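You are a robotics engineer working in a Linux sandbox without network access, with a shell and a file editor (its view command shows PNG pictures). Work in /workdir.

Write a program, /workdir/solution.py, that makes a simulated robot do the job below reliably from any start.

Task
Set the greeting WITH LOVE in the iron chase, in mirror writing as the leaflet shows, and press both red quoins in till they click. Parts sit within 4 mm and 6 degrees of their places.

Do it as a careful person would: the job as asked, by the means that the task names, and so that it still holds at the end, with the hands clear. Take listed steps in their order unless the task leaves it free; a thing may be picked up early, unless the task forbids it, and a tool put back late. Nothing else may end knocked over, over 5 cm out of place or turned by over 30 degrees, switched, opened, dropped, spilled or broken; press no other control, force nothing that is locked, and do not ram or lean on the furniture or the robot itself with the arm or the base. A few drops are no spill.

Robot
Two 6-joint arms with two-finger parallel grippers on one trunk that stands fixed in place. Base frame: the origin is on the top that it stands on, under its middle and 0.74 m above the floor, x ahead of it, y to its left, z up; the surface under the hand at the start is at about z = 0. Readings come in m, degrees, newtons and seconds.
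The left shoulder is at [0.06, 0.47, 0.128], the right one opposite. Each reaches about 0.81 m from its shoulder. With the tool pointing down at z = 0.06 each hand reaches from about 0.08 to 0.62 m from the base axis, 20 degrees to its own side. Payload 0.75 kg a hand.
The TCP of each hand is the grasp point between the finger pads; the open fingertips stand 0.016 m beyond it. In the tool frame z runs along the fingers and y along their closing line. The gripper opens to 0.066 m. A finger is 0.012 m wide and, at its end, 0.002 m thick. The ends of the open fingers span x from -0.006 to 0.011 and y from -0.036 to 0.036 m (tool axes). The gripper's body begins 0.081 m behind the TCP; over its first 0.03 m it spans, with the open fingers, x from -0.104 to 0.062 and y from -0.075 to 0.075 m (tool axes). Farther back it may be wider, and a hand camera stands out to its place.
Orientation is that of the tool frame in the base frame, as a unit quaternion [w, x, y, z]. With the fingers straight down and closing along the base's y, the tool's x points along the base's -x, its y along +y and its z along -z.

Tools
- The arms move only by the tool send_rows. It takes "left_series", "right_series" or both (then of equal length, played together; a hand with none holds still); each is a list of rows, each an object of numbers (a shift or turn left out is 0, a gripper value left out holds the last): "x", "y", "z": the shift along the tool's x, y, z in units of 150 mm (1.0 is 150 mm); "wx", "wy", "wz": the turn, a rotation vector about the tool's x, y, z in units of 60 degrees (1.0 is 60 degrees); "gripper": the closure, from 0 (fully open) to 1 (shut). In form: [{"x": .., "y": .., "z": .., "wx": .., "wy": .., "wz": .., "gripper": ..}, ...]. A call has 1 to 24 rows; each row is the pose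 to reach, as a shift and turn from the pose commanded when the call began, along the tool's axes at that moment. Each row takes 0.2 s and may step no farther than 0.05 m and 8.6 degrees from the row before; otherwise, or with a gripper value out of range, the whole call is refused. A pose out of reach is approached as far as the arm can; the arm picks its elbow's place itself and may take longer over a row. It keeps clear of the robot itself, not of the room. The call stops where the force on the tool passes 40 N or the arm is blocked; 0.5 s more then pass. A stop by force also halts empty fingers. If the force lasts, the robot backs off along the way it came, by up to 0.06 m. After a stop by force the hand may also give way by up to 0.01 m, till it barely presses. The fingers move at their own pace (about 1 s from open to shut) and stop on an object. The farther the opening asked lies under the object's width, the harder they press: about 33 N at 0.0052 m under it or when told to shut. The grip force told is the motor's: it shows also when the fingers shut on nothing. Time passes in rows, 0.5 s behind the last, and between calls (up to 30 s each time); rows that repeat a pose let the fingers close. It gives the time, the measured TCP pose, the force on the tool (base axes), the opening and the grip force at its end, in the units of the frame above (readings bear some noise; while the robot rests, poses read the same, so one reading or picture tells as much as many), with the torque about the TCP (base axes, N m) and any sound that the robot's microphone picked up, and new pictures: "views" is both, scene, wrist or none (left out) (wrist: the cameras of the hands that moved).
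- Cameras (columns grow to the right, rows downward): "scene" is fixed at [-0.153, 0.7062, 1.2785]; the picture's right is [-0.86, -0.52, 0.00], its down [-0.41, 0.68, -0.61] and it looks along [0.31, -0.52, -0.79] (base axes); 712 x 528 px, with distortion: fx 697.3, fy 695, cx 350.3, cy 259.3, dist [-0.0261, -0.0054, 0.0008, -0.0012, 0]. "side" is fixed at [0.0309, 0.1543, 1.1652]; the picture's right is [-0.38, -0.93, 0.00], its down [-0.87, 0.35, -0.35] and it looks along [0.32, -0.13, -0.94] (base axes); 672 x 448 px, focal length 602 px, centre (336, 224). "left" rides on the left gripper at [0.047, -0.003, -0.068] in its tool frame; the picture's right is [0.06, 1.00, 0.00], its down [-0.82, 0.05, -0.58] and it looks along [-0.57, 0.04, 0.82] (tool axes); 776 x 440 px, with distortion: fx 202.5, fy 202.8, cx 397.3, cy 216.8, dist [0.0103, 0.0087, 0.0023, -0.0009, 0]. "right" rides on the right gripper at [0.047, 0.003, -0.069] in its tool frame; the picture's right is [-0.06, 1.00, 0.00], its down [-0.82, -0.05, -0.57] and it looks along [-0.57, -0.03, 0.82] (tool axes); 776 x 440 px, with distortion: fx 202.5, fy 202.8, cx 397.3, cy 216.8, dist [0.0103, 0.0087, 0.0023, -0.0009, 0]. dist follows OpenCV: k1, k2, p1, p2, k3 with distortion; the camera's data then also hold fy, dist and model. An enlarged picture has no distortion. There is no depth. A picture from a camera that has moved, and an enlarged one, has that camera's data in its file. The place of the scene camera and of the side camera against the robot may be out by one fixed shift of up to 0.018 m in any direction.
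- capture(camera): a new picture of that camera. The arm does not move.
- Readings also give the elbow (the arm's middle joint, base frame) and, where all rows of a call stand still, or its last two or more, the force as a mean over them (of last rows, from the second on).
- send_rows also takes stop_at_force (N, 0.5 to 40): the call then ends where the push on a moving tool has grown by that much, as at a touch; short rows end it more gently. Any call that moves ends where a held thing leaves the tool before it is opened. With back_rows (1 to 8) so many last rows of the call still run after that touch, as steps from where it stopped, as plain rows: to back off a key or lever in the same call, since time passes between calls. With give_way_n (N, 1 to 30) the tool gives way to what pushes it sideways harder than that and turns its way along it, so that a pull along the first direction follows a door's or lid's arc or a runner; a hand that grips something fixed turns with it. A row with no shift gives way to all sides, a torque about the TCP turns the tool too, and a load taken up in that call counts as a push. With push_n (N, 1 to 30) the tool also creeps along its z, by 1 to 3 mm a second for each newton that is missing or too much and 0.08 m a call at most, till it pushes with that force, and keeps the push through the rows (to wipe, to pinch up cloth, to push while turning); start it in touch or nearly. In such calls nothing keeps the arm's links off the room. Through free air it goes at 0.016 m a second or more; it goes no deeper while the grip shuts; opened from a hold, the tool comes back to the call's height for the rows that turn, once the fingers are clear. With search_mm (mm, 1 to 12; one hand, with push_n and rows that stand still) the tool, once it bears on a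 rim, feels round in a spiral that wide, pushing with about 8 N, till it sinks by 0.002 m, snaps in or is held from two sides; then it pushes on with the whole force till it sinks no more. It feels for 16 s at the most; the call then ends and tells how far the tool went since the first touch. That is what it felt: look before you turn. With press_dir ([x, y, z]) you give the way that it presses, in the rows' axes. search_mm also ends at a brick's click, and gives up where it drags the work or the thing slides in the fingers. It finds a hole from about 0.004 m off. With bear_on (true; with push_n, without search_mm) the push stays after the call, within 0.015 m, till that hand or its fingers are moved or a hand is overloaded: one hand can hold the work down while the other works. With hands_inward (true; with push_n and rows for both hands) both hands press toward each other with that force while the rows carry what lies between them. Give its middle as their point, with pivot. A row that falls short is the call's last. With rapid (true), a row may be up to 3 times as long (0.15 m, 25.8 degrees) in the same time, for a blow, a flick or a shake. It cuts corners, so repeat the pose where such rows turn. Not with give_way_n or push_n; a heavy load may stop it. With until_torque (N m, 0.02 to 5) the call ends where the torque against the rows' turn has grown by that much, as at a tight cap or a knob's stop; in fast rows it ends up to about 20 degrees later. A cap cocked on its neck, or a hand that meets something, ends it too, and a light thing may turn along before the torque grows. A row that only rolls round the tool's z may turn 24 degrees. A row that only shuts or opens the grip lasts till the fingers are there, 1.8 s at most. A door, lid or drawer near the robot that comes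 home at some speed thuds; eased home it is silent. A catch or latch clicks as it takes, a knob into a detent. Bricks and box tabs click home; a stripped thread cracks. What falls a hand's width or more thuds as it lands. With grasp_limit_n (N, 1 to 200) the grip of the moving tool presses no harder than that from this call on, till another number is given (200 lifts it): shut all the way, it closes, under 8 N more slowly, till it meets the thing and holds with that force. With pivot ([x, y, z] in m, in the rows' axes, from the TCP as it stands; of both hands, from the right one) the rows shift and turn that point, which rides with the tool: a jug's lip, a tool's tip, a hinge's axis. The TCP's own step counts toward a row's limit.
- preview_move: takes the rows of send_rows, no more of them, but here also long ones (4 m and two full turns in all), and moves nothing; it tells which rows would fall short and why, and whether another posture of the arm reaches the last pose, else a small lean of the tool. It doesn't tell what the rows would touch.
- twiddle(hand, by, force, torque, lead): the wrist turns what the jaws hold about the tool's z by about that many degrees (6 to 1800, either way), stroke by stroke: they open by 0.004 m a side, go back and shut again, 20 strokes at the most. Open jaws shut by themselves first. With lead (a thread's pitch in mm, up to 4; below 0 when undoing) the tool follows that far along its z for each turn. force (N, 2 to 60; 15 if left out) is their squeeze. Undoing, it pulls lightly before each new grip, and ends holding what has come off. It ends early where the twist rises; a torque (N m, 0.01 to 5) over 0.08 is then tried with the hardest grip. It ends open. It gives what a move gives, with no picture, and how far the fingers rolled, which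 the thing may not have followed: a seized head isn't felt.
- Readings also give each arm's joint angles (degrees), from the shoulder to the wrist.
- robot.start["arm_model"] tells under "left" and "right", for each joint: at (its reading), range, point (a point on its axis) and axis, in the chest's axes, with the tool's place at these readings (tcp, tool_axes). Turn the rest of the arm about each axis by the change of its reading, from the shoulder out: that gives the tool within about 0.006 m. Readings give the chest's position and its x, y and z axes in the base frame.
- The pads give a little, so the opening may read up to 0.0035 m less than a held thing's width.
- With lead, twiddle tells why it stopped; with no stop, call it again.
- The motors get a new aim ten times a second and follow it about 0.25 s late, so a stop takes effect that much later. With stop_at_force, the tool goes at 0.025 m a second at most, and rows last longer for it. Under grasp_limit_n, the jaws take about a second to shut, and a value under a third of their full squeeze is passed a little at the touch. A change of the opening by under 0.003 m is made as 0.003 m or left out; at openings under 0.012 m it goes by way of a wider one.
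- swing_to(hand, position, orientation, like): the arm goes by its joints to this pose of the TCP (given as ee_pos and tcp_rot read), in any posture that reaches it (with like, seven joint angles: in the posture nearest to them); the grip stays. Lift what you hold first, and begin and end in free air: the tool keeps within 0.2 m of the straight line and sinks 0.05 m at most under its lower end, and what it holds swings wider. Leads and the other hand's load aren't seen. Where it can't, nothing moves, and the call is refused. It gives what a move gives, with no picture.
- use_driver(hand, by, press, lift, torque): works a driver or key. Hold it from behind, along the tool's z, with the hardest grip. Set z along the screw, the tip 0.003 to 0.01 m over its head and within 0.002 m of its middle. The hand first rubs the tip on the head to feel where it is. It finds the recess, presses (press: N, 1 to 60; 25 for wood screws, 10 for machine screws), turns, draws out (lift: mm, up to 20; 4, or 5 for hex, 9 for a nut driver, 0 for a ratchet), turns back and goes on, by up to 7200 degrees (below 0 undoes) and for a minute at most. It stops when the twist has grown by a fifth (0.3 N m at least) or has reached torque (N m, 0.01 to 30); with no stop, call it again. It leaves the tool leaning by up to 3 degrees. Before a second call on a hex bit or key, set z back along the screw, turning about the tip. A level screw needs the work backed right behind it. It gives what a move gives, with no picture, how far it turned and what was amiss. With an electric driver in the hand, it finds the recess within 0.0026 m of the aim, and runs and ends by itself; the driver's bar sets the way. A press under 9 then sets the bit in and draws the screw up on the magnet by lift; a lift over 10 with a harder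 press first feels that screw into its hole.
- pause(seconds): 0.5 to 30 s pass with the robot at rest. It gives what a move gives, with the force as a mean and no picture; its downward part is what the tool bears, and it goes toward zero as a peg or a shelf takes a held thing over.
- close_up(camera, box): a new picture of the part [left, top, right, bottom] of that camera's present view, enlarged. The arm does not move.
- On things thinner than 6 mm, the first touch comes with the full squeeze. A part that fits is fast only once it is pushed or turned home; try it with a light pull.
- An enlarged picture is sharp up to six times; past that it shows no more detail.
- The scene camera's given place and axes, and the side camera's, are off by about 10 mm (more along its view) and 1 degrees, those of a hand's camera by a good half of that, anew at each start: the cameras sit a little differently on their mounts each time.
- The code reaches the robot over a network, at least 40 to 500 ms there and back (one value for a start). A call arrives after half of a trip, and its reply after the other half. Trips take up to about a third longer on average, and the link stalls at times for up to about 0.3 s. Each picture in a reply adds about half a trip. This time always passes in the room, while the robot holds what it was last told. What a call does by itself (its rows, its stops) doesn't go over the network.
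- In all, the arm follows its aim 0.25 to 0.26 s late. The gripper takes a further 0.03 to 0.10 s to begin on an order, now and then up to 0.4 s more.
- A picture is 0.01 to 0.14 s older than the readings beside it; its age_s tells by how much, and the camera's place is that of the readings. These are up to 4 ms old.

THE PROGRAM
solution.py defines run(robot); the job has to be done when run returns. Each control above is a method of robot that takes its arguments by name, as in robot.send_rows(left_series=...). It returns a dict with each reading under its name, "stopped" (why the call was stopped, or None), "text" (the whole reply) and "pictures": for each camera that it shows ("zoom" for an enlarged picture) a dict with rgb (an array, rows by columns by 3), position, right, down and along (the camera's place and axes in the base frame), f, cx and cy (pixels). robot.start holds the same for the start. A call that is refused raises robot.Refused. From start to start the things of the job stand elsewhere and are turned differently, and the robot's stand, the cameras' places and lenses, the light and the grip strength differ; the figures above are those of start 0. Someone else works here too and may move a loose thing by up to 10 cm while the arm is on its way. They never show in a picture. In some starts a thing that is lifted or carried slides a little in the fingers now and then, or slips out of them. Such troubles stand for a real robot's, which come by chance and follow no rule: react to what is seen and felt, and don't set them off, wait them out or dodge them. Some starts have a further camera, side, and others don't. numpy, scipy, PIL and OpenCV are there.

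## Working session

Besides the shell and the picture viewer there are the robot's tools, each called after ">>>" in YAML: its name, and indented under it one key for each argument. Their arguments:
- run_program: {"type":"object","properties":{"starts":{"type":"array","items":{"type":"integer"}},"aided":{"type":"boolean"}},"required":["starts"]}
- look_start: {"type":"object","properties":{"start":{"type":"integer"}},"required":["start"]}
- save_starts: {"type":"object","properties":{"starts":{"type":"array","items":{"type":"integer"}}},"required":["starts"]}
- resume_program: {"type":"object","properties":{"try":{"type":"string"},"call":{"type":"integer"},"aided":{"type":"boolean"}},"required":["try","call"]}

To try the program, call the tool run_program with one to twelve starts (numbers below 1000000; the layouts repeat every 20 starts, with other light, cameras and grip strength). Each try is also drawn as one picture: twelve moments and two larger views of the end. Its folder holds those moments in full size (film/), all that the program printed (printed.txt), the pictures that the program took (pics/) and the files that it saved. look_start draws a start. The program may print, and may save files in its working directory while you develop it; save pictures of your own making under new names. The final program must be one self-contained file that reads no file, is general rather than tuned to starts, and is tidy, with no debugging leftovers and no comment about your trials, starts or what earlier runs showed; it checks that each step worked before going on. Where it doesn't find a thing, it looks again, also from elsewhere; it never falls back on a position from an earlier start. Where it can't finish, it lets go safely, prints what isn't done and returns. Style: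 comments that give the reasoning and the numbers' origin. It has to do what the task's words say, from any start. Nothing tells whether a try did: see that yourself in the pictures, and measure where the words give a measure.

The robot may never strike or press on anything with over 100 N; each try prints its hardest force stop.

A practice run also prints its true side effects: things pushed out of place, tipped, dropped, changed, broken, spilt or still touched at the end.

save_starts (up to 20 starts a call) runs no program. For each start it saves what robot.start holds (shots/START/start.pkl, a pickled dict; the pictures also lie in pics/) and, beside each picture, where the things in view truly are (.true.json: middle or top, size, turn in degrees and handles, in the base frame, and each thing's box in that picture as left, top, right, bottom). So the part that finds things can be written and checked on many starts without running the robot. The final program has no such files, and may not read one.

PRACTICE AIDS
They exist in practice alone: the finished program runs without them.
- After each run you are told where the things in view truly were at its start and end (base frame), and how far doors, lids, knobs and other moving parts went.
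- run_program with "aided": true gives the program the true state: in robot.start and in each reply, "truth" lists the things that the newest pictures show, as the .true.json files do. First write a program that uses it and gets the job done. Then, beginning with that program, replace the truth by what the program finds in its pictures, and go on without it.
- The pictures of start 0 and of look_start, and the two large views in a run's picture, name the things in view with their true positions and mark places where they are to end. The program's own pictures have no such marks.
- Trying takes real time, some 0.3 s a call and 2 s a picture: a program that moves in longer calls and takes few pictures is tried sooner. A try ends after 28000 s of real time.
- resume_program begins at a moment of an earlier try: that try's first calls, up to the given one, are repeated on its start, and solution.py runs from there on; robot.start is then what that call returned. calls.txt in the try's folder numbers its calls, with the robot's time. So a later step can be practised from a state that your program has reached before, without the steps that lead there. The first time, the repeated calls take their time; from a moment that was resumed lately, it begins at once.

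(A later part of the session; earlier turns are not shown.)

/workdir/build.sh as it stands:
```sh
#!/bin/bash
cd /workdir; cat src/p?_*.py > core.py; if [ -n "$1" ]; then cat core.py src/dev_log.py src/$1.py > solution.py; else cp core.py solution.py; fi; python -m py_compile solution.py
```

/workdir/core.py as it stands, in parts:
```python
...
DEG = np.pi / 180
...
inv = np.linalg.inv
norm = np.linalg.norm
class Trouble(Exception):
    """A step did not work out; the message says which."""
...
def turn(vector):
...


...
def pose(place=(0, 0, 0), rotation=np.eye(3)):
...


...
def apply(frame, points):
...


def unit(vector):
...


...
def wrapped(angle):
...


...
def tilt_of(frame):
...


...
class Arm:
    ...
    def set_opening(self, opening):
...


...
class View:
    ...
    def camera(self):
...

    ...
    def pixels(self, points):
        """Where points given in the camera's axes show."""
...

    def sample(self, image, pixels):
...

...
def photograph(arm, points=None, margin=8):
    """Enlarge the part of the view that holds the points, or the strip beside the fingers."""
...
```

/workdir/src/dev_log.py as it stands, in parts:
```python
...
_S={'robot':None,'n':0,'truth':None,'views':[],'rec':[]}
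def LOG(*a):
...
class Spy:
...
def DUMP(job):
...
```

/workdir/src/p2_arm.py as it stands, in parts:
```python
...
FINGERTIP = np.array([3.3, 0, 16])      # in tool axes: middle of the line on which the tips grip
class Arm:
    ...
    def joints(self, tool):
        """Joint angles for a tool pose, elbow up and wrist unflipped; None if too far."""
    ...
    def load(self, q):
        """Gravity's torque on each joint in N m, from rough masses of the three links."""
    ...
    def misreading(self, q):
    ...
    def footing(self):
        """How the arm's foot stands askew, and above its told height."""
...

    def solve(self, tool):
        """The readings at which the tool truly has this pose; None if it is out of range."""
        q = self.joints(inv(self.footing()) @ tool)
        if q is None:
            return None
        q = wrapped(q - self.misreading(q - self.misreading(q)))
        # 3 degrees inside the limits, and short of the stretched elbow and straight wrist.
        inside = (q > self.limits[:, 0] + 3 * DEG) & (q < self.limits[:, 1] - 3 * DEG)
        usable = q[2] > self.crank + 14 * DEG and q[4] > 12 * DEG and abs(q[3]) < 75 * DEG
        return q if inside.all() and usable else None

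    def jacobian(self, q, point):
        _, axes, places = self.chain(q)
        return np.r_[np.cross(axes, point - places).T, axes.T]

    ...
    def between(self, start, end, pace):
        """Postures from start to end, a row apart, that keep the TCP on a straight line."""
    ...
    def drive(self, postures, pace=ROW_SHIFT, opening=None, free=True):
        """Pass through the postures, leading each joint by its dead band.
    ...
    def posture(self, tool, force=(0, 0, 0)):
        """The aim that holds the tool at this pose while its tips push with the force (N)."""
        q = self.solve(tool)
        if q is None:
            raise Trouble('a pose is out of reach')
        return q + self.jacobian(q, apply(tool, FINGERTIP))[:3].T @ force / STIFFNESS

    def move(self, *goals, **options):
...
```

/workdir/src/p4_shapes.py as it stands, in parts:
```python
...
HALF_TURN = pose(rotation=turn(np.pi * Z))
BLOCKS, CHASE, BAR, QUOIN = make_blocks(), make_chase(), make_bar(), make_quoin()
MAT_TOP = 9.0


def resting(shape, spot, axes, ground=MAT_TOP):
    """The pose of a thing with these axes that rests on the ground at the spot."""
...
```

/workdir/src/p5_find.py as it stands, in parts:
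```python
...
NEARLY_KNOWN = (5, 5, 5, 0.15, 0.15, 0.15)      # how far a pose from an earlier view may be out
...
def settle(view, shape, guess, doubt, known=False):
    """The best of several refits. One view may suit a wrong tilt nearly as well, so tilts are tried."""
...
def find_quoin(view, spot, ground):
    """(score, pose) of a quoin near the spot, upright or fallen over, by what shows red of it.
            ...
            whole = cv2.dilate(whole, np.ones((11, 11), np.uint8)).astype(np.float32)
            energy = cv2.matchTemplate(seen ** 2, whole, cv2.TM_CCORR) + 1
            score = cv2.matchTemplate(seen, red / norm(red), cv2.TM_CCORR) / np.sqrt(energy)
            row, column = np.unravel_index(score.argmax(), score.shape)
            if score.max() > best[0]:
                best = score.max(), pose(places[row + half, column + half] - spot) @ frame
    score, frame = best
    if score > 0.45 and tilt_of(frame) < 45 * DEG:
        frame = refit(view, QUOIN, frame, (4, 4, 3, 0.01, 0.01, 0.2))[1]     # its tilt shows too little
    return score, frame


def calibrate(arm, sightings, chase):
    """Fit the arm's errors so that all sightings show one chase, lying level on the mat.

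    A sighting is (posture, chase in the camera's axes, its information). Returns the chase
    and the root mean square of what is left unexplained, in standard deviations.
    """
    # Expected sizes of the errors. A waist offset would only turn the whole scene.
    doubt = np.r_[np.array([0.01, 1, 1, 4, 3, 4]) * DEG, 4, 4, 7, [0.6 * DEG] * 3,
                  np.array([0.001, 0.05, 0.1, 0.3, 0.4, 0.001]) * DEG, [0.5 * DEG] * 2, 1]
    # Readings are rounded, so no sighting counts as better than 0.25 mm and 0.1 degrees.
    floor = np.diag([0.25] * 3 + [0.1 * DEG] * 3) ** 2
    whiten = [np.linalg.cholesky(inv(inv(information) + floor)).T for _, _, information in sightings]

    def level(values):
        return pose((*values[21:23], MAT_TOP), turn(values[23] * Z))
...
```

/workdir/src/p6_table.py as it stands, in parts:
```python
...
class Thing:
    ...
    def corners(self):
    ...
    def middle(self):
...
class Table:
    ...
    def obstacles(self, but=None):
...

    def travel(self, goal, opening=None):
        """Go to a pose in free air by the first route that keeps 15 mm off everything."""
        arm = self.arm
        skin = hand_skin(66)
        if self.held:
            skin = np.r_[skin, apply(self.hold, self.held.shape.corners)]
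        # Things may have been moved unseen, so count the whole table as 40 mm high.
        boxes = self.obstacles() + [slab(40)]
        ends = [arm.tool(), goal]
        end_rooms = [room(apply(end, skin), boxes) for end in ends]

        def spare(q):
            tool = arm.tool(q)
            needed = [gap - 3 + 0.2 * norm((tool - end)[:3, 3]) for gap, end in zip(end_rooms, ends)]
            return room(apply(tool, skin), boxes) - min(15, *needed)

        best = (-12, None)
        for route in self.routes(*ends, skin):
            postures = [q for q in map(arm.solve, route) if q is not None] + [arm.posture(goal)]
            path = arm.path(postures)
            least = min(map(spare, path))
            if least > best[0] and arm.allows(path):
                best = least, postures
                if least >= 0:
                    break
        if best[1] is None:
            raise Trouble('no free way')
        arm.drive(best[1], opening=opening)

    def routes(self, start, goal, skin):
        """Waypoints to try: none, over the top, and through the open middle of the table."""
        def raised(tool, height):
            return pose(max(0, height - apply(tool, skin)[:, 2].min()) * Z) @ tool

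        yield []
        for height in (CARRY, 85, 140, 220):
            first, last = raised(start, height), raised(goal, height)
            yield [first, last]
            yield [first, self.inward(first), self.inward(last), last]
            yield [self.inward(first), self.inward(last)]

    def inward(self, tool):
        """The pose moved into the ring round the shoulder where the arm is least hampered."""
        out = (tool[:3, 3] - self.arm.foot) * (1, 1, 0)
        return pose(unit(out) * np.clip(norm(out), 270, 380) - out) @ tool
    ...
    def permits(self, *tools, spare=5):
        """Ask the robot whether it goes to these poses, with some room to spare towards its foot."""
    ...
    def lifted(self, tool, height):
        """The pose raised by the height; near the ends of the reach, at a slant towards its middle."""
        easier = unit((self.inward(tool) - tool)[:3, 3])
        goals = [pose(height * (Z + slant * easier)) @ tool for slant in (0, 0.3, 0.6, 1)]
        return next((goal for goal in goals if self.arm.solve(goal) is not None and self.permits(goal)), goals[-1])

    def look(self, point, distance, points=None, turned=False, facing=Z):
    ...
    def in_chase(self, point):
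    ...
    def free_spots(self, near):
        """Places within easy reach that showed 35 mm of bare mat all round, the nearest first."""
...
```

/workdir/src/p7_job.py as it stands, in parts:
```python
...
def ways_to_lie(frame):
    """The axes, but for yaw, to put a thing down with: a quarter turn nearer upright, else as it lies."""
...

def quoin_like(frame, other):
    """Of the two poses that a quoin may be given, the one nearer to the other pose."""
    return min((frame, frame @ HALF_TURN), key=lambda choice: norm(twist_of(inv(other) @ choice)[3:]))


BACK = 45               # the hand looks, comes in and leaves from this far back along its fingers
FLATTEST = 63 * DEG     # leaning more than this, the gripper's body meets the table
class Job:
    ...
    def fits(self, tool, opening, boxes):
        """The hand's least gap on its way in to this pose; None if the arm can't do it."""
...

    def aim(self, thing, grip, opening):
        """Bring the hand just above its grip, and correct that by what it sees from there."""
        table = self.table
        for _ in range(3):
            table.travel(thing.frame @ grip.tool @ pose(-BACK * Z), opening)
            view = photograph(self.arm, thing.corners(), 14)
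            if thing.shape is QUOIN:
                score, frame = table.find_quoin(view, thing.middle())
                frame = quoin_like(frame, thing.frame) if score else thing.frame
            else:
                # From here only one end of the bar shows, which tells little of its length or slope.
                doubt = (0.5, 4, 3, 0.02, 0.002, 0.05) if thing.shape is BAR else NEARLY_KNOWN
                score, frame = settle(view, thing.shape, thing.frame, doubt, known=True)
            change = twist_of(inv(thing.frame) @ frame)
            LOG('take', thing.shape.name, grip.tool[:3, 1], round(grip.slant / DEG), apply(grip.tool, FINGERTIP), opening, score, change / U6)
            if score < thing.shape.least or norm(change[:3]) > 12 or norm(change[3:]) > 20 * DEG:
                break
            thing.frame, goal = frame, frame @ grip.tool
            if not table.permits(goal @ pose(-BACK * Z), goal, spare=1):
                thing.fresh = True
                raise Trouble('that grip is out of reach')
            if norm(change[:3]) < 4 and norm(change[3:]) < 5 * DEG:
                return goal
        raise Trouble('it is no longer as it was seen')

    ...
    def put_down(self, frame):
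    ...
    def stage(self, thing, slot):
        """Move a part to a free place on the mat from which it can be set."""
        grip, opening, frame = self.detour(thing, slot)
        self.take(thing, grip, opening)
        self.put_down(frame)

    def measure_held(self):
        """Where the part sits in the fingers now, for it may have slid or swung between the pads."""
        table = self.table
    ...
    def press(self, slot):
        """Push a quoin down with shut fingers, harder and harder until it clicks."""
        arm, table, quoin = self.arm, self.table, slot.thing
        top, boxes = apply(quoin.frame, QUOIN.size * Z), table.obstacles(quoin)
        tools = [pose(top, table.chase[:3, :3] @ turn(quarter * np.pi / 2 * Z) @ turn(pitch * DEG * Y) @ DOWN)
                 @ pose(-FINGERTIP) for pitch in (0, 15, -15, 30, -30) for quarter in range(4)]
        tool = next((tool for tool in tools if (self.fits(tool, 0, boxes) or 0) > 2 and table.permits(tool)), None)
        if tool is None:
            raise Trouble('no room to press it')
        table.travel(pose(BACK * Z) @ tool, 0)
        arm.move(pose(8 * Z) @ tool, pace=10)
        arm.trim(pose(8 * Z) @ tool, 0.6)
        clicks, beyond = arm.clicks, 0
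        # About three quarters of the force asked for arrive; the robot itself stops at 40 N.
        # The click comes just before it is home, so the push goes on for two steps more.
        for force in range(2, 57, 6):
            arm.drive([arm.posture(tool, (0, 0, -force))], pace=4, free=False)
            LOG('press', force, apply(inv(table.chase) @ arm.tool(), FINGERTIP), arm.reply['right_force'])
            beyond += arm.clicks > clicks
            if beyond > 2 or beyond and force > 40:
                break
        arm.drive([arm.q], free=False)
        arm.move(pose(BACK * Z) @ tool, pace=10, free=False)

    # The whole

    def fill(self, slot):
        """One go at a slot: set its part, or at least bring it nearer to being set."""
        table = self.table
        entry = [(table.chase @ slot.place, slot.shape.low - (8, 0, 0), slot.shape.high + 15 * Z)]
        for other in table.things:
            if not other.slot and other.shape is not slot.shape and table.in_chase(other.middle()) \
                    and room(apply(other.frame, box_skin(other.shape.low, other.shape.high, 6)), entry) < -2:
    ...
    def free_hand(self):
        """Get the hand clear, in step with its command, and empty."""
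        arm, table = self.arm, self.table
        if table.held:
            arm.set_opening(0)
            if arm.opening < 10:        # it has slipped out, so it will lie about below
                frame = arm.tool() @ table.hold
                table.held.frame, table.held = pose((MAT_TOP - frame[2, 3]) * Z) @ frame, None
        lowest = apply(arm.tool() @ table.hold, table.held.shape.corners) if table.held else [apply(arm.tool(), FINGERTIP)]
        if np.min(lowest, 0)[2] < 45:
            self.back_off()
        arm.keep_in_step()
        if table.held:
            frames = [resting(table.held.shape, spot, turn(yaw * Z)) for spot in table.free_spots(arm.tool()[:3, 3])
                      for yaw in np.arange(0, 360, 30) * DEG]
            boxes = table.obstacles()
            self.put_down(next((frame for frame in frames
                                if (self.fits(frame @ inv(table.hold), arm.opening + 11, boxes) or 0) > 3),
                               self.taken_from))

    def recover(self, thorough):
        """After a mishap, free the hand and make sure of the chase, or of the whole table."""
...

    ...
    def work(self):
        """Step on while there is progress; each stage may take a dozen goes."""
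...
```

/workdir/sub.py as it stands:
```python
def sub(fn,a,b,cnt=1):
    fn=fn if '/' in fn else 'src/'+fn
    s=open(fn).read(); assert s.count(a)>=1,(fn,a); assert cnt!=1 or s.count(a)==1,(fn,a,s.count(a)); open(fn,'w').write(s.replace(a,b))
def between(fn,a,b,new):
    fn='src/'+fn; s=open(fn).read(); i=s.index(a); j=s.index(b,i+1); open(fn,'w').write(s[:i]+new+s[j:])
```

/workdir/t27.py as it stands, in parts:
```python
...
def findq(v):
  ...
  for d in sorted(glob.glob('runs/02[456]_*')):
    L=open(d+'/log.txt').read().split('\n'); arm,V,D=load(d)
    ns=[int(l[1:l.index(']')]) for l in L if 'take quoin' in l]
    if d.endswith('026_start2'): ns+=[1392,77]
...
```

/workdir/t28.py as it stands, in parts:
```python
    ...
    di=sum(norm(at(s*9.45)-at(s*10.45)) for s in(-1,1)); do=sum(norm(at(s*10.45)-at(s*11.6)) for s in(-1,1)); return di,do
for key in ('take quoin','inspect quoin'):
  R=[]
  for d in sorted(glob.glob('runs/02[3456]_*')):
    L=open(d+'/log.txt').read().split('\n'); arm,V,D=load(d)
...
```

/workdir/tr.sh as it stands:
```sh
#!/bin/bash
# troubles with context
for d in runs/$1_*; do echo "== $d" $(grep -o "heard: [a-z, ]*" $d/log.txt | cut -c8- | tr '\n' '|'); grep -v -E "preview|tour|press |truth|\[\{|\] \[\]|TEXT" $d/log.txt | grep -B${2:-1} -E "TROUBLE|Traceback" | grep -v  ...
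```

View /workdir/tmp/a.png

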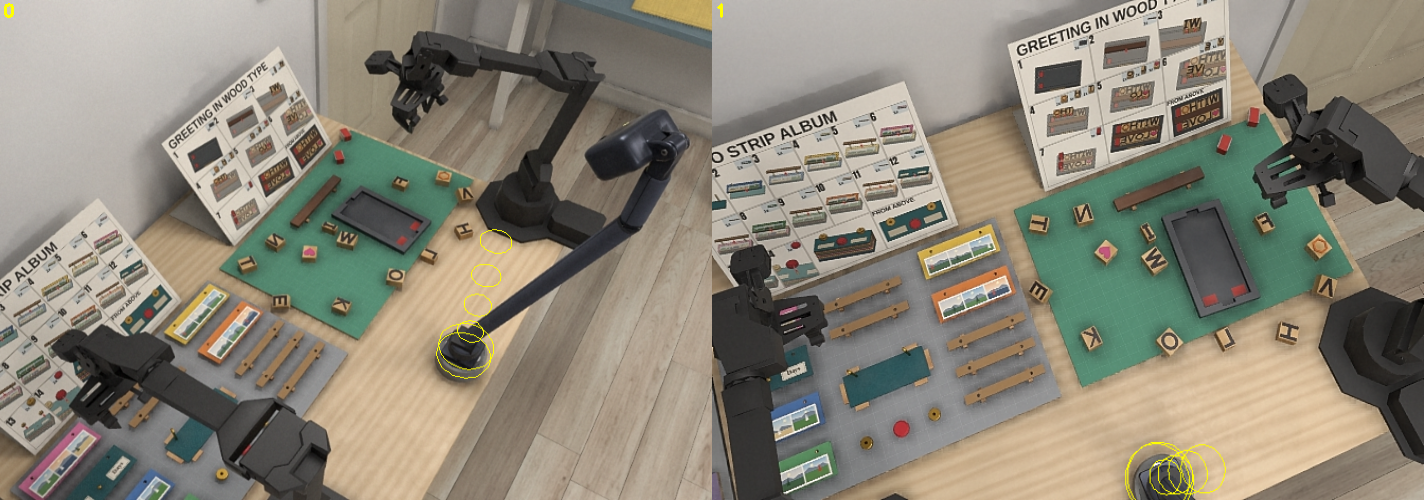

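```bash
cd /workdir && grep "press " runs/026_start2/log.txt | sed -n 1,10p | cut -c1-90; python - <<'E'
from sub import *
between('p2_arm.py','    def solve(','    def jacobian','''    def solve(self, tool, slack=0.0):
        """The readings at which the tool truly has this pose; None if it is out of range."""
        q = self.joints(inv(self.footing()) @ tool)
        if q is None:
            return None
        q = wrapped(q - self.misreading(q - self.misreading(q)))
        # How far it stays inside the limits, from the stretched elbow and from the straight wrist.
        margins = np.r_[q - self.limits[:, 0], self.limits[:, 1] - q, q[2] - self.crank - 11 * DEG,
                        q[4] - 9 * DEG, 78 * DEG - abs(q[3])]
        return q if margins.min() > 3 * DEG - slack else None

''')
sub('p2_arm.py','''        q = self.solve(tool)
        if q is None:
            raise''','''        q = self.solve(tool, slack=2.5 * DEG)       # plans keep this in hand for later corrections
        if q is None:
            raise''')
between('p6_table.py','    def travel(','        arm = self.arm\n        skin','''    def travel(self, goal, opening=None):
        postures = self.way_to(goal)
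        if postures is None:
            raise Trouble('no free way')
        self.arm.drive(postures, opening=opening)

    def way_to(self, goal):
        """Postures along the first route to a pose in free air that keeps 15 mm off everything."""
''')
sub('p6_table.py','''        if best[1] is None:
            raise Trouble('no free way')
        arm.drive(best[1], opening=opening)
''','''        return best[1]
''')
sub('p6_table.py','''            yield [self.inward(first), self.inward(last)]
''','''            yield [self.inward(first), self.inward(last)]
            # A leaning hand needs much room to roll, and has most out over the mat.
            hub = self.arm.foot + turn(35 * DEG * Z) @ (330, 0, max(first[2, 3], last[2, 3]))
            yield [first, pose(hub, first[:3, :3]), pose(hub, last[:3, :3]), last]
''')
sub('p6_table.py','''for slant in (0, 0.3, 0.6, 1)]
        return next((goal for goal in goals if self.arm.solve(goal) is not None and self.permits(goal)), goals[-1])''','''for slant in (0, 0.3, 0.6, 1)]
        goals = [goal for goal in goals + [tool @ pose(-height * Z)] if self.arm.solve(goal) is not None]
        return next(filter(self.permits, goals), goals[-1] if goals else tool)''')
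# quoin on its head
sub('p5_find.py','''(4, 4, 3, 0.01, 0.01, 0.2))[1]     # its tilt shows too little
    return score, frame
''','''(4, 4, 3, 0.01, 0.01, 0.2))[1]     # its tilt shows too little
        if on_its_head(view, frame):
            return score + 0.15, frame @ ROLL_OVER      # scored up, so that no slanting view overrules it
    return score, frame


def on_its_head(view, frame):
    """The plates are 2 mm thick at a quoin's top but only 1 mm at its foot: a sharp view from above tells."""
    sight = view.camera()[:3, 3] - frame[:3, 3]
    if unit(sight)[2] < 0.75 or norm(sight) / view.f > 0.45:
        return False
    steps = np.zeros(2)
    for side in (-1, 1):
        lines = np.stack(np.meshgrid(side * np.array([9.45, 10.45, 11.6]), np.arange(-12, 13), 18), -1)[:, :, 0]
        colours = view.sample(view.rgb, view.pixels(apply(inv(view.camera()) @ frame, lines))).mean(0)
        steps += norm(np.diff(np.log(colours + 4), axis=0), axis=1)
    return steps[0] > max(2.2 * steps[1], 0.8)
''')
sub('p4_shapes.py',"MAT_TOP = 9.0\n","ROLL_OVER = pose(QUOIN.size * Z, turn(np.pi * X))      # a quoin's pose on its head in the same place\nMAT_TOP = 9.0\n")
between('p7_job.py','def quoin_like','BACK = 45','')
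between('p7_job.py','    def aim(','            change = twist_of','''    def sight(self, thing):
        """(score, pose) of a part as it shows from just above its grip."""
        view = photograph(self.arm, thing.corners(), 14)
        if thing.shape is not QUOIN:
            # From here only one end of the bar shows, which tells little of its length or slope.
            doubt = (0.5, 4, 3, 0.02, 0.002, 0.05) if thing.shape is BAR else NEARLY_KNOWN
            return settle(view, thing.shape, thing.frame, doubt, known=True)
        score, frame = self.table.find_quoin(view, thing.middle())
        if score < QUOIN.least:
            return score, thing.frame
        # Which way up a quoin is shows poorly, so only a clearly better view may correct that.
        if frame[:3, 2] @ thing.frame[:3, 2] < -0.5:
            if score > thing.score + 0.05:
                thing.frame, thing.score, thing.fresh = frame, score, True
                raise Trouble('it lies the other way up')
            frame = frame @ ROLL_OVER
        return score, frame if frame[:3, 0] @ thing.frame[:3, 0] > 0 else frame @ HALF_TURN

    def aim(self, thing, grip, opening):
        """Bring the hand just above its grip, and correct that by what it sees from there."""
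        table = self.table
        for _ in range(3):
            table.travel(thing.frame @ grip.tool @ pose(-BACK * Z), opening)
            score, frame = self.sight(thing)
''')
sub('p7_job.py','''        self.put_down(frame)

    def measure_held''','''        self.put_down(frame)
        thing.fresh = thing.shape is QUOIN      # a new look would lose which way up it is

    def measure_held''')
between('p7_job.py','        clicks, beyond = arm.clicks, 0','    # The whole','''        clicks, beyond = arm.clicks, 0
        # About three quarters of the force asked for arrive; the robot itself stops at 40 N.
        # The click comes just before it is home, so the push goes on for two steps more.
        try:
            for force in range(2, 57, 6):
                arm.drive([arm.posture(tool, (0, 0, -force))], pace=4, free=False)
                LOG('press', force, apply(inv(table.chase) @ arm.tool(), FINGERTIP), arm.reply['right_force'])
                beyond += arm.clicks > clicks
                if beyond > 2 or arm.reply['right_force'][2] > 32:
                    break
        finally:
            if arm.clicks <= clicks and not beyond:     # it sits wrongly, and has to come out again
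                quoin.slot = slot.thing = None
        arm.drive([arm.q], free=False)
        arm.move(pose(BACK * Z) @ tool, pace=10, free=False)

''')
sub('p7_job.py','''            if not other.slot and other.shape is not slot.shape and table.in_chase(other.middle()) \\
''','''            stray = not other.slot and (other.shape is not slot.shape or other.shape is QUOIN)
            if stray and table.in_chase(other.middle()) \\
''')
between('p7_job.py','''        if table.held:
            frames = [resting''','    def recover','''        if table.held:
            self.put_down(self.resting_place())

    def resting_place(self):
        """Where to leave what is in the hand: on bare mat and upright if it can be, else where it was."""
        table, boxes = self.table, self.table.obstacles()
        for axes, spot, yaw in itertools.product((np.eye(3), ways_to_lie(self.taken_from)[-1][0]),
                                                 table.free_spots(self.arm.tool()[:3, 3]), np.arange(0, 360, 30) * DEG):
            frame = resting(table.held.shape, spot, turn(yaw * Z) @ axes)
            tool = frame @ inv(table.hold)
            if (self.fits(tool, self.arm.opening + 11, boxes) or 0) > 3 and table.way_to(table.lifted(tool, 48)):
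                return frame
        return self.taken_from

''')
E
./build.sh dev_r; python - <<'E'
from t27 import *
for key in ('take quoin','inspect quoin'):
  for d in sorted(glob.glob('runs/02[3456]_*')):
    L=open(d+'/log.txt').read().split('\n'); arm,V,D=load(d)
    for n in [int(l[1:l.index(']')]) for l in L if key in l]:
        try: sc,f=findq(V[n])
        except ValueError: continue
        if tilt_of(f)>2: print(key,d,n,sc,norm(V[n].camera()[:3,3]-f[:3,3])/V[n].f)
E
```

```text
[1432] press 2 [-72.85  27.66  25.6 ] [-1.2, -1.8, 0.7]
[1433] press 8 [-72.67  27.39  25.6 ] [-3.1, -4.5, 3.0]
[1434] press 14 [-72.52  27.17  25.53] [0.9, -0.3, 10.0]
[1435] press 20 [-72.65  26.97  25.53] [3.8, 3.7, 19.6]
[1436] press 26 [-72.69  27.    25.52] [4.5, 4.5, 23.3]
[1437] press 32 [-72.6   27.01  25.44] [0.6, -0.2, 27.2]
[1438] press 38 [-72.6   26.92  25.53] [-4.8, -3.1, 28.2]
[1454] press 2 [-72.16  26.08  25.57] [-3.8, -4.1, -1.8]
[1455] press 8 [-72.41  26.28  25.49] [0.9, 1.8, 6.2]
[1456] press 14 [-72.44  26.3   25.5 ] [2.5, 1.7, 9.7]
take quoin runs/026_start2 1396 1.1217275 0.11079992946992842
inspect quoin runs/026_start2 1392 1.1209065 0.333866126781051
```

```bash
cd /workdir && python - <<'E'
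from sub import *
sub('p7_job.py','for force in range(2, 57, 6):','for force in (2, 8, 14, 20, 26, 32, 36, 40, 44, 48):')
E
cat > src/dev_d.py <<'E'
def run(robot):
    job=Job(Spy(robot)); T=job.table; arm=job.arm
    rng=np.random.default_rng(int(robot.start['pictures']['right']['rgb'].astype(int).sum())%100000); left=[7]; travel=T.travel
    def dropping(goal,opening=None):
        if T.held and left[0] and rng.random()<0.42:
            P=T.way_to(goal)
            if P:
                path=arm.path(P); k=int(min(1,rng.random()*1.25)*(len(path)-1)); left[0]-=1
                if k: arm.drive(path[1:k+1])
                arm.set_opening(arm.opening+10); LOG('DROP',T.held.shape.name,apply(inv(T.chase)@arm.tool()@T.hold,T.held.shape.middle))
                raise Trouble('dropped')
        travel(goal,opening)
    T.travel=dropping
    try:
        job.work(); print('DONE', _S['n'], 'troubles', _S.get('tr',0), [s.shape.name for s in job.amiss])
    except Exception: LOG(traceback.format_exc()); print(traceback.format_exc()[-100:])
    DUMP(job)
E
./build.sh dev_r
```

```text
(no output)
```

>>> resume_program:
  try: "026_start9"
  call: 356
  aided: true

```text
start 9: the program ran to its end; ended at 1910 s after 1319 calls; force stops 0; side effects: none; picture: runs/029_start9/film.png
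truly, at the start (base frame, m): iron chase middle [0.35, -0.217, 0.017], turned -90.0 degrees; wooden spacing bar middle [0.485, -0.217, 0.023], turned -90.0 degrees; letter o block middle [0.459, 0.046, 0.021], turned -3.0 degrees; letter t block middle [0.23, -0.218, 0.021], turned 97.0 degrees; heart block middle [0.519, 0.004, 0.021], turned -34.0 degrees; letter w block middle [0.202, -0.115, 0.021], turned -13.0 degrees; letter e block middle [0.192, -0.003, 0.018], turned 145.0 degrees; letter v block middle [0.23, -0.271, 0.021], turned 96.0 degrees; letter h block middle [0.34, -0.428, 0.021], turned 100.0 degrees; letter l block middle [0.105, -0.218, 0.012], turned -2.0 degrees; hexagon block middle [0.208, -0.447, 0.021], turned 21.0 degrees; letter i block middle [0.486, -0.39, 0.021], turned -114.0 degrees; red spring quoin middle [0.258, -0.384, 0.019], turned 64.0 degrees; red spring quoin middle [0.539, -0.319, 0.019], turned -141.0 degrees; brown spacer strip middle [0.455, 0.387, 0.021], turned -90.0 degrees; teal back cover middle [0.35, 0.387, 0.037], turned -90.0 degrees
truly, at the end (base frame, m): iron chase middle [0.35, -0.218, 0.017], turned -90.0 degrees; wooden spacing bar middle [0.35, -0.218, 0.022], turned -90.0 degrees; letter o block middle [0.321, -0.233, 0.028], turned 90.0 degrees; letter t block middle [0.379, -0.234, 0.028], turned -90.0 degrees; heart block middle [0.32, -0.29, 0.028], turned -90.0 degrees; letter w block middle [0.379, -0.285, 0.028], turned -90.0 degrees; letter e block middle [0.321, -0.168, 0.028], turned -90.0 degrees; letter v block middle [0.321, -0.198, 0.028], turned -90.0 degrees; letter h block middle [0.379, -0.204, 0.028], turned -90.0 degrees; letter l block middle [0.321, -0.263, 0.028], turned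 -90.0 degrees; hexagon block middle [0.379, -0.171, 0.028], turned 90.0 degrees; letter i block middle [0.379, -0.257, 0.028], turned 90.0 degrees; red spring quoin middle [0.379, -0.142, 0.026], turned 90.0 degrees; red spring quoin middle [0.321, -0.142, 0.026], turned -90.0 degrees; brown spacer strip middle [0.455, 0.387, 0.021], turned -90.0 degrees; teal back cover middle [0.35, 0.387, 0.037], turned -90.0 degrees
DONE 1318 troubles 1 []
```

```bash
cd /workdir && ./tr.sh 029 2; grep -E "(inspect|take) (quoin|V)" runs/029_start9/log.txt | cut -c1-130; ./build.sh dev_d
```

```text
== runs/029_start9 snap|snap|
[200] inspect T [275.46 -62.34  20.65] True 0.5 179
[234] take T [-1.  0.  0.] 150 [ 0.   0.  11.5] 43.0 0.39 [-0.06  1.14 -0.11 -1.27 -1.3  -0.37]
[234] TROUBLE it is no longer as it was seen
[835] inspect V [ 416.65 -362.8    26.24] True 0.47 90
[868] take V [1. 0. 0.] 60 [ 0.  0. 16.] 47.0 1.0 [ 0.06 -0.23 -0.35  0.96 -0.33  0.01]
[895] inspect V [ 476.07 -328.91   23.09] True 0.5 179
[929] take V [0. 1. 0.] 150 [ 0.   0.  11.5] 48.0 1.0 [-0.58  0.33  0.41 -0.12 -0.79 -0.02]
[958] inspect V [ 412.51 -360.66   25.71] True 0.86 90
[992] take V [0. 1. 0.] 60 [ 0.   0.  11.5] 48.0 0.84 [0.44 0.03 0.38 0.02 0.77 0.12]
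[1020] inspect V [ 363.92 -436.39   21.47] True 0.98 0
[1024] take V [0. 1. 0.] 0 [ 0.  0. 14.] 48.0 0.97 [ 0.36 -0.39 -0.32 -0.18 -0.06 -0.04]
[1105] inspect quoin [ 267.45 -380.48   20.01] True 0.98 0
[1109] take quoin [0. 1. 0.] 0 [ 0.   0.  14.5] 47.0 0.98 [ 0.23  0.01 -0.66  0.05  0.15  0.03]
[1153] inspect quoin [ 420.39 -428.7    20.64] True 1.13 180
[1187] take quoin [0. 1. 0.] 150 [-4.   0.   9.5] 47.0 1.13 [ 0.25  0.11  1.18 -0.01 -0.12 -0.13]
[1242] take quoin [0. 1. 0.] 60 [0.  0.  9.5] 47.0 0.71 [ 0.9   0.51 -1.42 -0.06 -0.34 -0.3 ]
[1268] take quoin [0. 1. 0.] 0 [ 0.   0.  14.5] 47.0 0.98 [ 0.17  0.35  2.63  0.16 -0.4   0.33]
```

>>> run_program:
  starts: [13,17,40,41]
  aided: true

```text
start 13: the program ran to its end; ended at 1584 s after 1321 calls; force stops 0; side effects: none; picture: runs/030_start13/film.png
truly, at the start (base frame, m): iron chase middle [0.324, -0.208, 0.017], turned -88.0 degrees; wooden spacing bar middle [0.459, -0.204, 0.023], turned -88.0 degrees; letter o block middle [0.173, -0.059, 0.021], turned 132.0 degrees; letter t block middle [0.47, 0.065, 0.021], turned -179.0 degrees; heart block middle [0.213, -0.191, 0.021], turned -81.0 degrees; letter w block middle [0.201, -0.13, 0.021], turned 119.0 degrees; letter e block middle [0.404, 0.055, 0.021], turned 86.0 degrees; letter v block middle [0.182, -0.4, 0.021], turned 171.0 degrees; letter h block middle [0.489, -0.468, 0.021], turned 73.0 degrees; letter l block middle [0.269, -0.351, 0.021], turned 29.0 degrees; hexagon block middle [0.503, -0.232, 0.021], turned -93.0 degrees; letter i block middle [0.474, -0.379, 0.021], turned -9.0 degrees; red spring quoin middle [0.523, -0.416, 0.019], turned -6.0 degrees; red spring quoin middle [0.211, -0.28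, 0.019], turned -120.0 degrees; brown spacer strip middle [0.455, 0.387, 0.021], turned -90.0 degrees; teal back cover middle [0.35, 0.387, 0.037], turned -90.0 degrees
truly, at the end (base frame, m): iron chase middle [0.324, -0.209, 0.017], turned -88.0 degrees; wooden spacing bar middle [0.324, -0.209, 0.022], turned -88.0 degrees; letter o block middle [0.295, -0.225, 0.028], turned -88.0 degrees; letter t block middle [0.354, -0.224, 0.028], turned -88.0 degrees; heart block middle [0.297, -0.282, 0.028], turned -88.0 degrees; letter w block middle [0.356, -0.275, 0.028], turned -88.0 degrees; letter e block middle [0.293, -0.16, 0.028], turned -88.0 degrees; letter v block middle [0.294, -0.19, 0.028], turned -88.0 degrees; letter h block middle [0.353, -0.194, 0.028], turned -88.0 degrees; letter l block middle [0.296, -0.255, 0.028], turned -88.0 degrees; hexagon block middle [0.352, -0.162, 0.028], turned 92.0 degrees; letter i block middle [0.355, -0.247, 0.028], turned -88.0 degrees; red spring quoin middle [0.351, -0.132, 0.026], turned -88.0 degrees; red spring quoin middle [0.292, -0.134, 0.026], turned -89.0 degrees; letter f block middle [0.323, -0.369, 0.021], turned -86.0 degrees; brown spacer strip middle [0.455, 0.387, 0.021], turned -90.0 degrees
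DONE 1321 troubles 14 []

start 17: the program ran to its end; ended at 1950 s after 1200 calls; force stops 0; side effects: none; picture: runs/030_start17/film.png
truly, at the start (base frame, m): iron chase middle [0.27, -0.219, 0.017], turned 55.0 degrees; wooden spacing bar middle [0.477, -0.21, 0.023], turned -90.0 degrees; letter o block middle [0.371, 0.066, 0.021], turned 18.0 degrees; letter t block middle [0.427, -0.174, 0.021], turned -13.0 degrees; heart block middle [0.436, 0.041, 0.021], turned -70.0 degrees; letter w block middle [0.529, -0.178, 0.021], turned 171.0 degrees; letter e block middle [0.184, -0.024, 0.019], turned 64.0 degrees; letter v block middle [0.174, -0.388, 0.017], turned 120.0 degrees; letter h block middle [0.301, -0.45, 0.021], turned 81.0 degrees; letter l block middle [0.277, -0.392, 0.021], turned -159.0 degrees; hexagon block middle [0.429, -0.295, 0.021], turned 61.0 degrees; letter i block middle [0.223, -0.407, 0.021], turned -178.0 degrees; red spring quoin middle [0.439, -0.37, 0.019], turned 58.0 degrees; red spring quoin middle [0.413, -0.426, 0.019], turned -47.0 degrees; letter f block middle [0.336, -0.37, 0.021], turned -88.0 degrees; brown spacer strip middle [0.455, 0.387, 0.021], turned -90.0 degrees
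truly, at the end (base frame, m): iron chase middle [0.27, -0.219, 0.017], turned 55.0 degrees; wooden spacing bar middle [0.27, -0.22, 0.022], turned -125.0 degrees; letter o block middle [0.371, 0.066, 0.021], turned 18.0 degrees; letter t block middle [0.427, -0.174, 0.021], turned -13.0 degrees; heart block middle [0.436, 0.041, 0.021], turned -70.0 degrees; letter w block middle [0.529, -0.178, 0.021], turned 171.0 degrees; letter e block middle [0.184, -0.024, 0.019], turned 64.0 degrees; letter v block middle [0.174, -0.388, 0.017], turned 120.0 degrees; letter h block middle [0.301, -0.45, 0.021], turned 81.0 degrees; letter l block middle [0.277, -0.392, 0.021], turned -159.0 degrees; hexagon block middle [0.429, -0.295, 0.021], turned 61.0 degrees; letter i block middle [0.223, -0.407, 0.021], turned -178.0 degrees; red spring quoin middle [0.439, -0.37, 0.019], turned 58.0 degrees; red spring quoin middle [0.413, -0.426, 0.019], turned -47.0 degrees; brown spacer strip middle [0.455, 0.387, 0.021], turned -90.0 degrees; teal back cover middle [0.35, 0.387, 0.037], turned -90.0 degrees
le "solution.py", line 2034, in work
    raise Trouble('no headway')
<run_path>.Trouble: no headway

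start 40: the program ran to its end; ended at 1272 s after 874 calls; force stops 0; side effects: none; picture: runs/030_start40/film.png
truly, at the start (base frame, m): iron chase middle [0.326, -0.251, 0.017], turned -4.0 degrees; wooden spacing bar middle [0.485, -0.217, 0.023], turned -90.0 degrees; letter o block middle [0.211, -0.111, 0.021], turned 20.0 degrees; letter t block middle [0.506, 0.03, 0.021], turned 148.0 degrees; heart block middle [0.407, -0.069, 0.021], turned 27.0 degrees; letter w block middle [0.357, -0.148, 0.021], turned -167.0 degrees; letter e block middle [0.386, 0.074, 0.018], turned -57.0 degrees; letter v block middle [0.194, -0.427, 0.019], turned 52.0 degrees; letter h block middle [0.146, -0.323, 0.012], turned -39.0 degrees; letter l block middle [0.178, -0.211, 0.012], turned -88.0 degrees; hexagon block middle [0.263, -0.451, 0.021], turned -75.0 degrees; letter i block middle [0.411, -0.159, 0.021], turned 96.0 degrees; red spring quoin middle [0.523, -0.381, 0.019], turned 44.0 degrees; red spring quoin middle [0.555, -0.465, 0.019], turned -123.0 degrees; brown spacer strip middle [0.455, 0.387, 0.021], turned -90.0 degrees; teal back cover middle [0.35, 0.387, 0.037], turned -90.0 degrees
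truly, at the end (base frame, m): iron chase middle [0.326, -0.251, 0.017], turned -4.0 degrees; wooden spacing bar middle [0.327, -0.251, 0.022], turned 176.0 degrees; letter o block middle [0.211, -0.111, 0.021], turned 20.0 degrees; letter t block middle [0.506, 0.03, 0.021], turned 148.0 degrees; heart block middle [0.407, -0.069, 0.021], turned 27.0 degrees; letter w block middle [0.395, -0.227, 0.028], turned -3.0 degrees; letter e block middle [0.386, 0.074, 0.018], turned -57.0 degrees; letter v block middle [0.194, -0.427, 0.019], turned 52.0 degrees; letter h block middle [0.146, -0.323, 0.012], turned -39.0 degrees; letter l block middle [0.178, -0.211, 0.012], turned -88.0 degrees; hexagon block middle [0.263, -0.451, 0.021], turned -75.0 degrees; letter i block middle [0.411, -0.37, 0.017], turned -163.0 degrees; red spring quoin middle [0.523, -0.381, 0.019], turned 44.0 degrees; red spring quoin middle [0.555, -0.465, 0.019], turned -123.0 degrees; letter f block middle [0.344, -0.377, 0.021], turned -88.0 degrees; brown spacer strip middle [0.455, 0.387, 0.021], turned -90.0 degrees
le "solution.py", line 2034, in work
    raise Trouble('no headway')
<run_path>.Trouble: no headway

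start 41: the program ran to its end; ended at 1663 s after 1392 calls; force stops 0; side effects: none; picture: runs/030_start41/film.png
truly, at the start (base frame, m): iron chase middle [0.35, -0.217, 0.017], turned -90.0 degrees; wooden spacing bar middle [0.485, -0.217, 0.023], turned -90.0 degrees; letter o block middle [0.207, -0.133, 0.021], turned 70.0 degrees; letter t block middle [0.531, -0.216, 0.021], turned -30.0 degrees; heart block middle [0.355, 0.05, 0.021], turned -116.0 degrees; letter w block middle [0.5, 0.019, 0.021], turned 34.0 degrees; letter e block middle [0.289, -0.046, 0.021], turned -170.0 degrees; letter v block middle [0.23, -0.332, 0.021], turned 129.0 degrees; letter h block middle [0.436, -0.364, 0.021], turned -108.0 degrees; letter l block middle [0.208, -0.219, 0.021], turned 65.0 degrees; hexagon block middle [0.57, -0.486, 0.018], turned -69.0 degrees; letter i block middle [0.32, -0.453, 0.021], turned 80.0 degrees; red spring quoin middle [0.535, -0.146, 0.019], turned -83.0 degrees; red spring quoin middle [0.209, -0.421, 0.019], turned 2.0 degrees; letter k block middle [0.27, 0.018, 0.021], turned -85.0 degrees; brown spacer strip middle [0.305, 0.192, 0.021], turned -90.0 degrees
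truly, at the end (base frame, m): iron chase middle [0.35, -0.218, 0.017], turned -90.0 degrees; wooden spacing bar middle [0.35, -0.218, 0.022], turned 90.0 degrees; letter o block middle [0.32, -0.233, 0.028], turned 90.0 degrees; letter t block middle [0.379, -0.234, 0.028], turned -90.0 degrees; heart block middle [0.32, -0.29, 0.028], turned -90.0 degrees; letter w block middle [0.379, -0.285, 0.028], turned -90.0 degrees; letter e block middle [0.32, -0.168, 0.028], turned -90.0 degrees; letter v block middle [0.32, -0.198, 0.028], turned -90.0 degrees; letter h block middle [0.379, -0.204, 0.028], turned 90.0 degrees; letter l block middle [0.32, -0.263, 0.028], turned -90.0 degrees; hexagon block middle [0.379, -0.172, 0.028], turned 90.0 degrees; letter i block middle [0.379, -0.257, 0.028], turned 90.0 degrees; red spring quoin middle [0.379, -0.142, 0.026], turned -91.0 degrees; red spring quoin middle [0.32, -0.142, 0.026], turned 91.0 degrees; letter f block middle [0.344, -0.377, 0.021], turned -88.0 degrees; green project board middle [0.38, -0.217, 0.009], turned -90.0 degrees
DONE 1392 troubles 10 []
```

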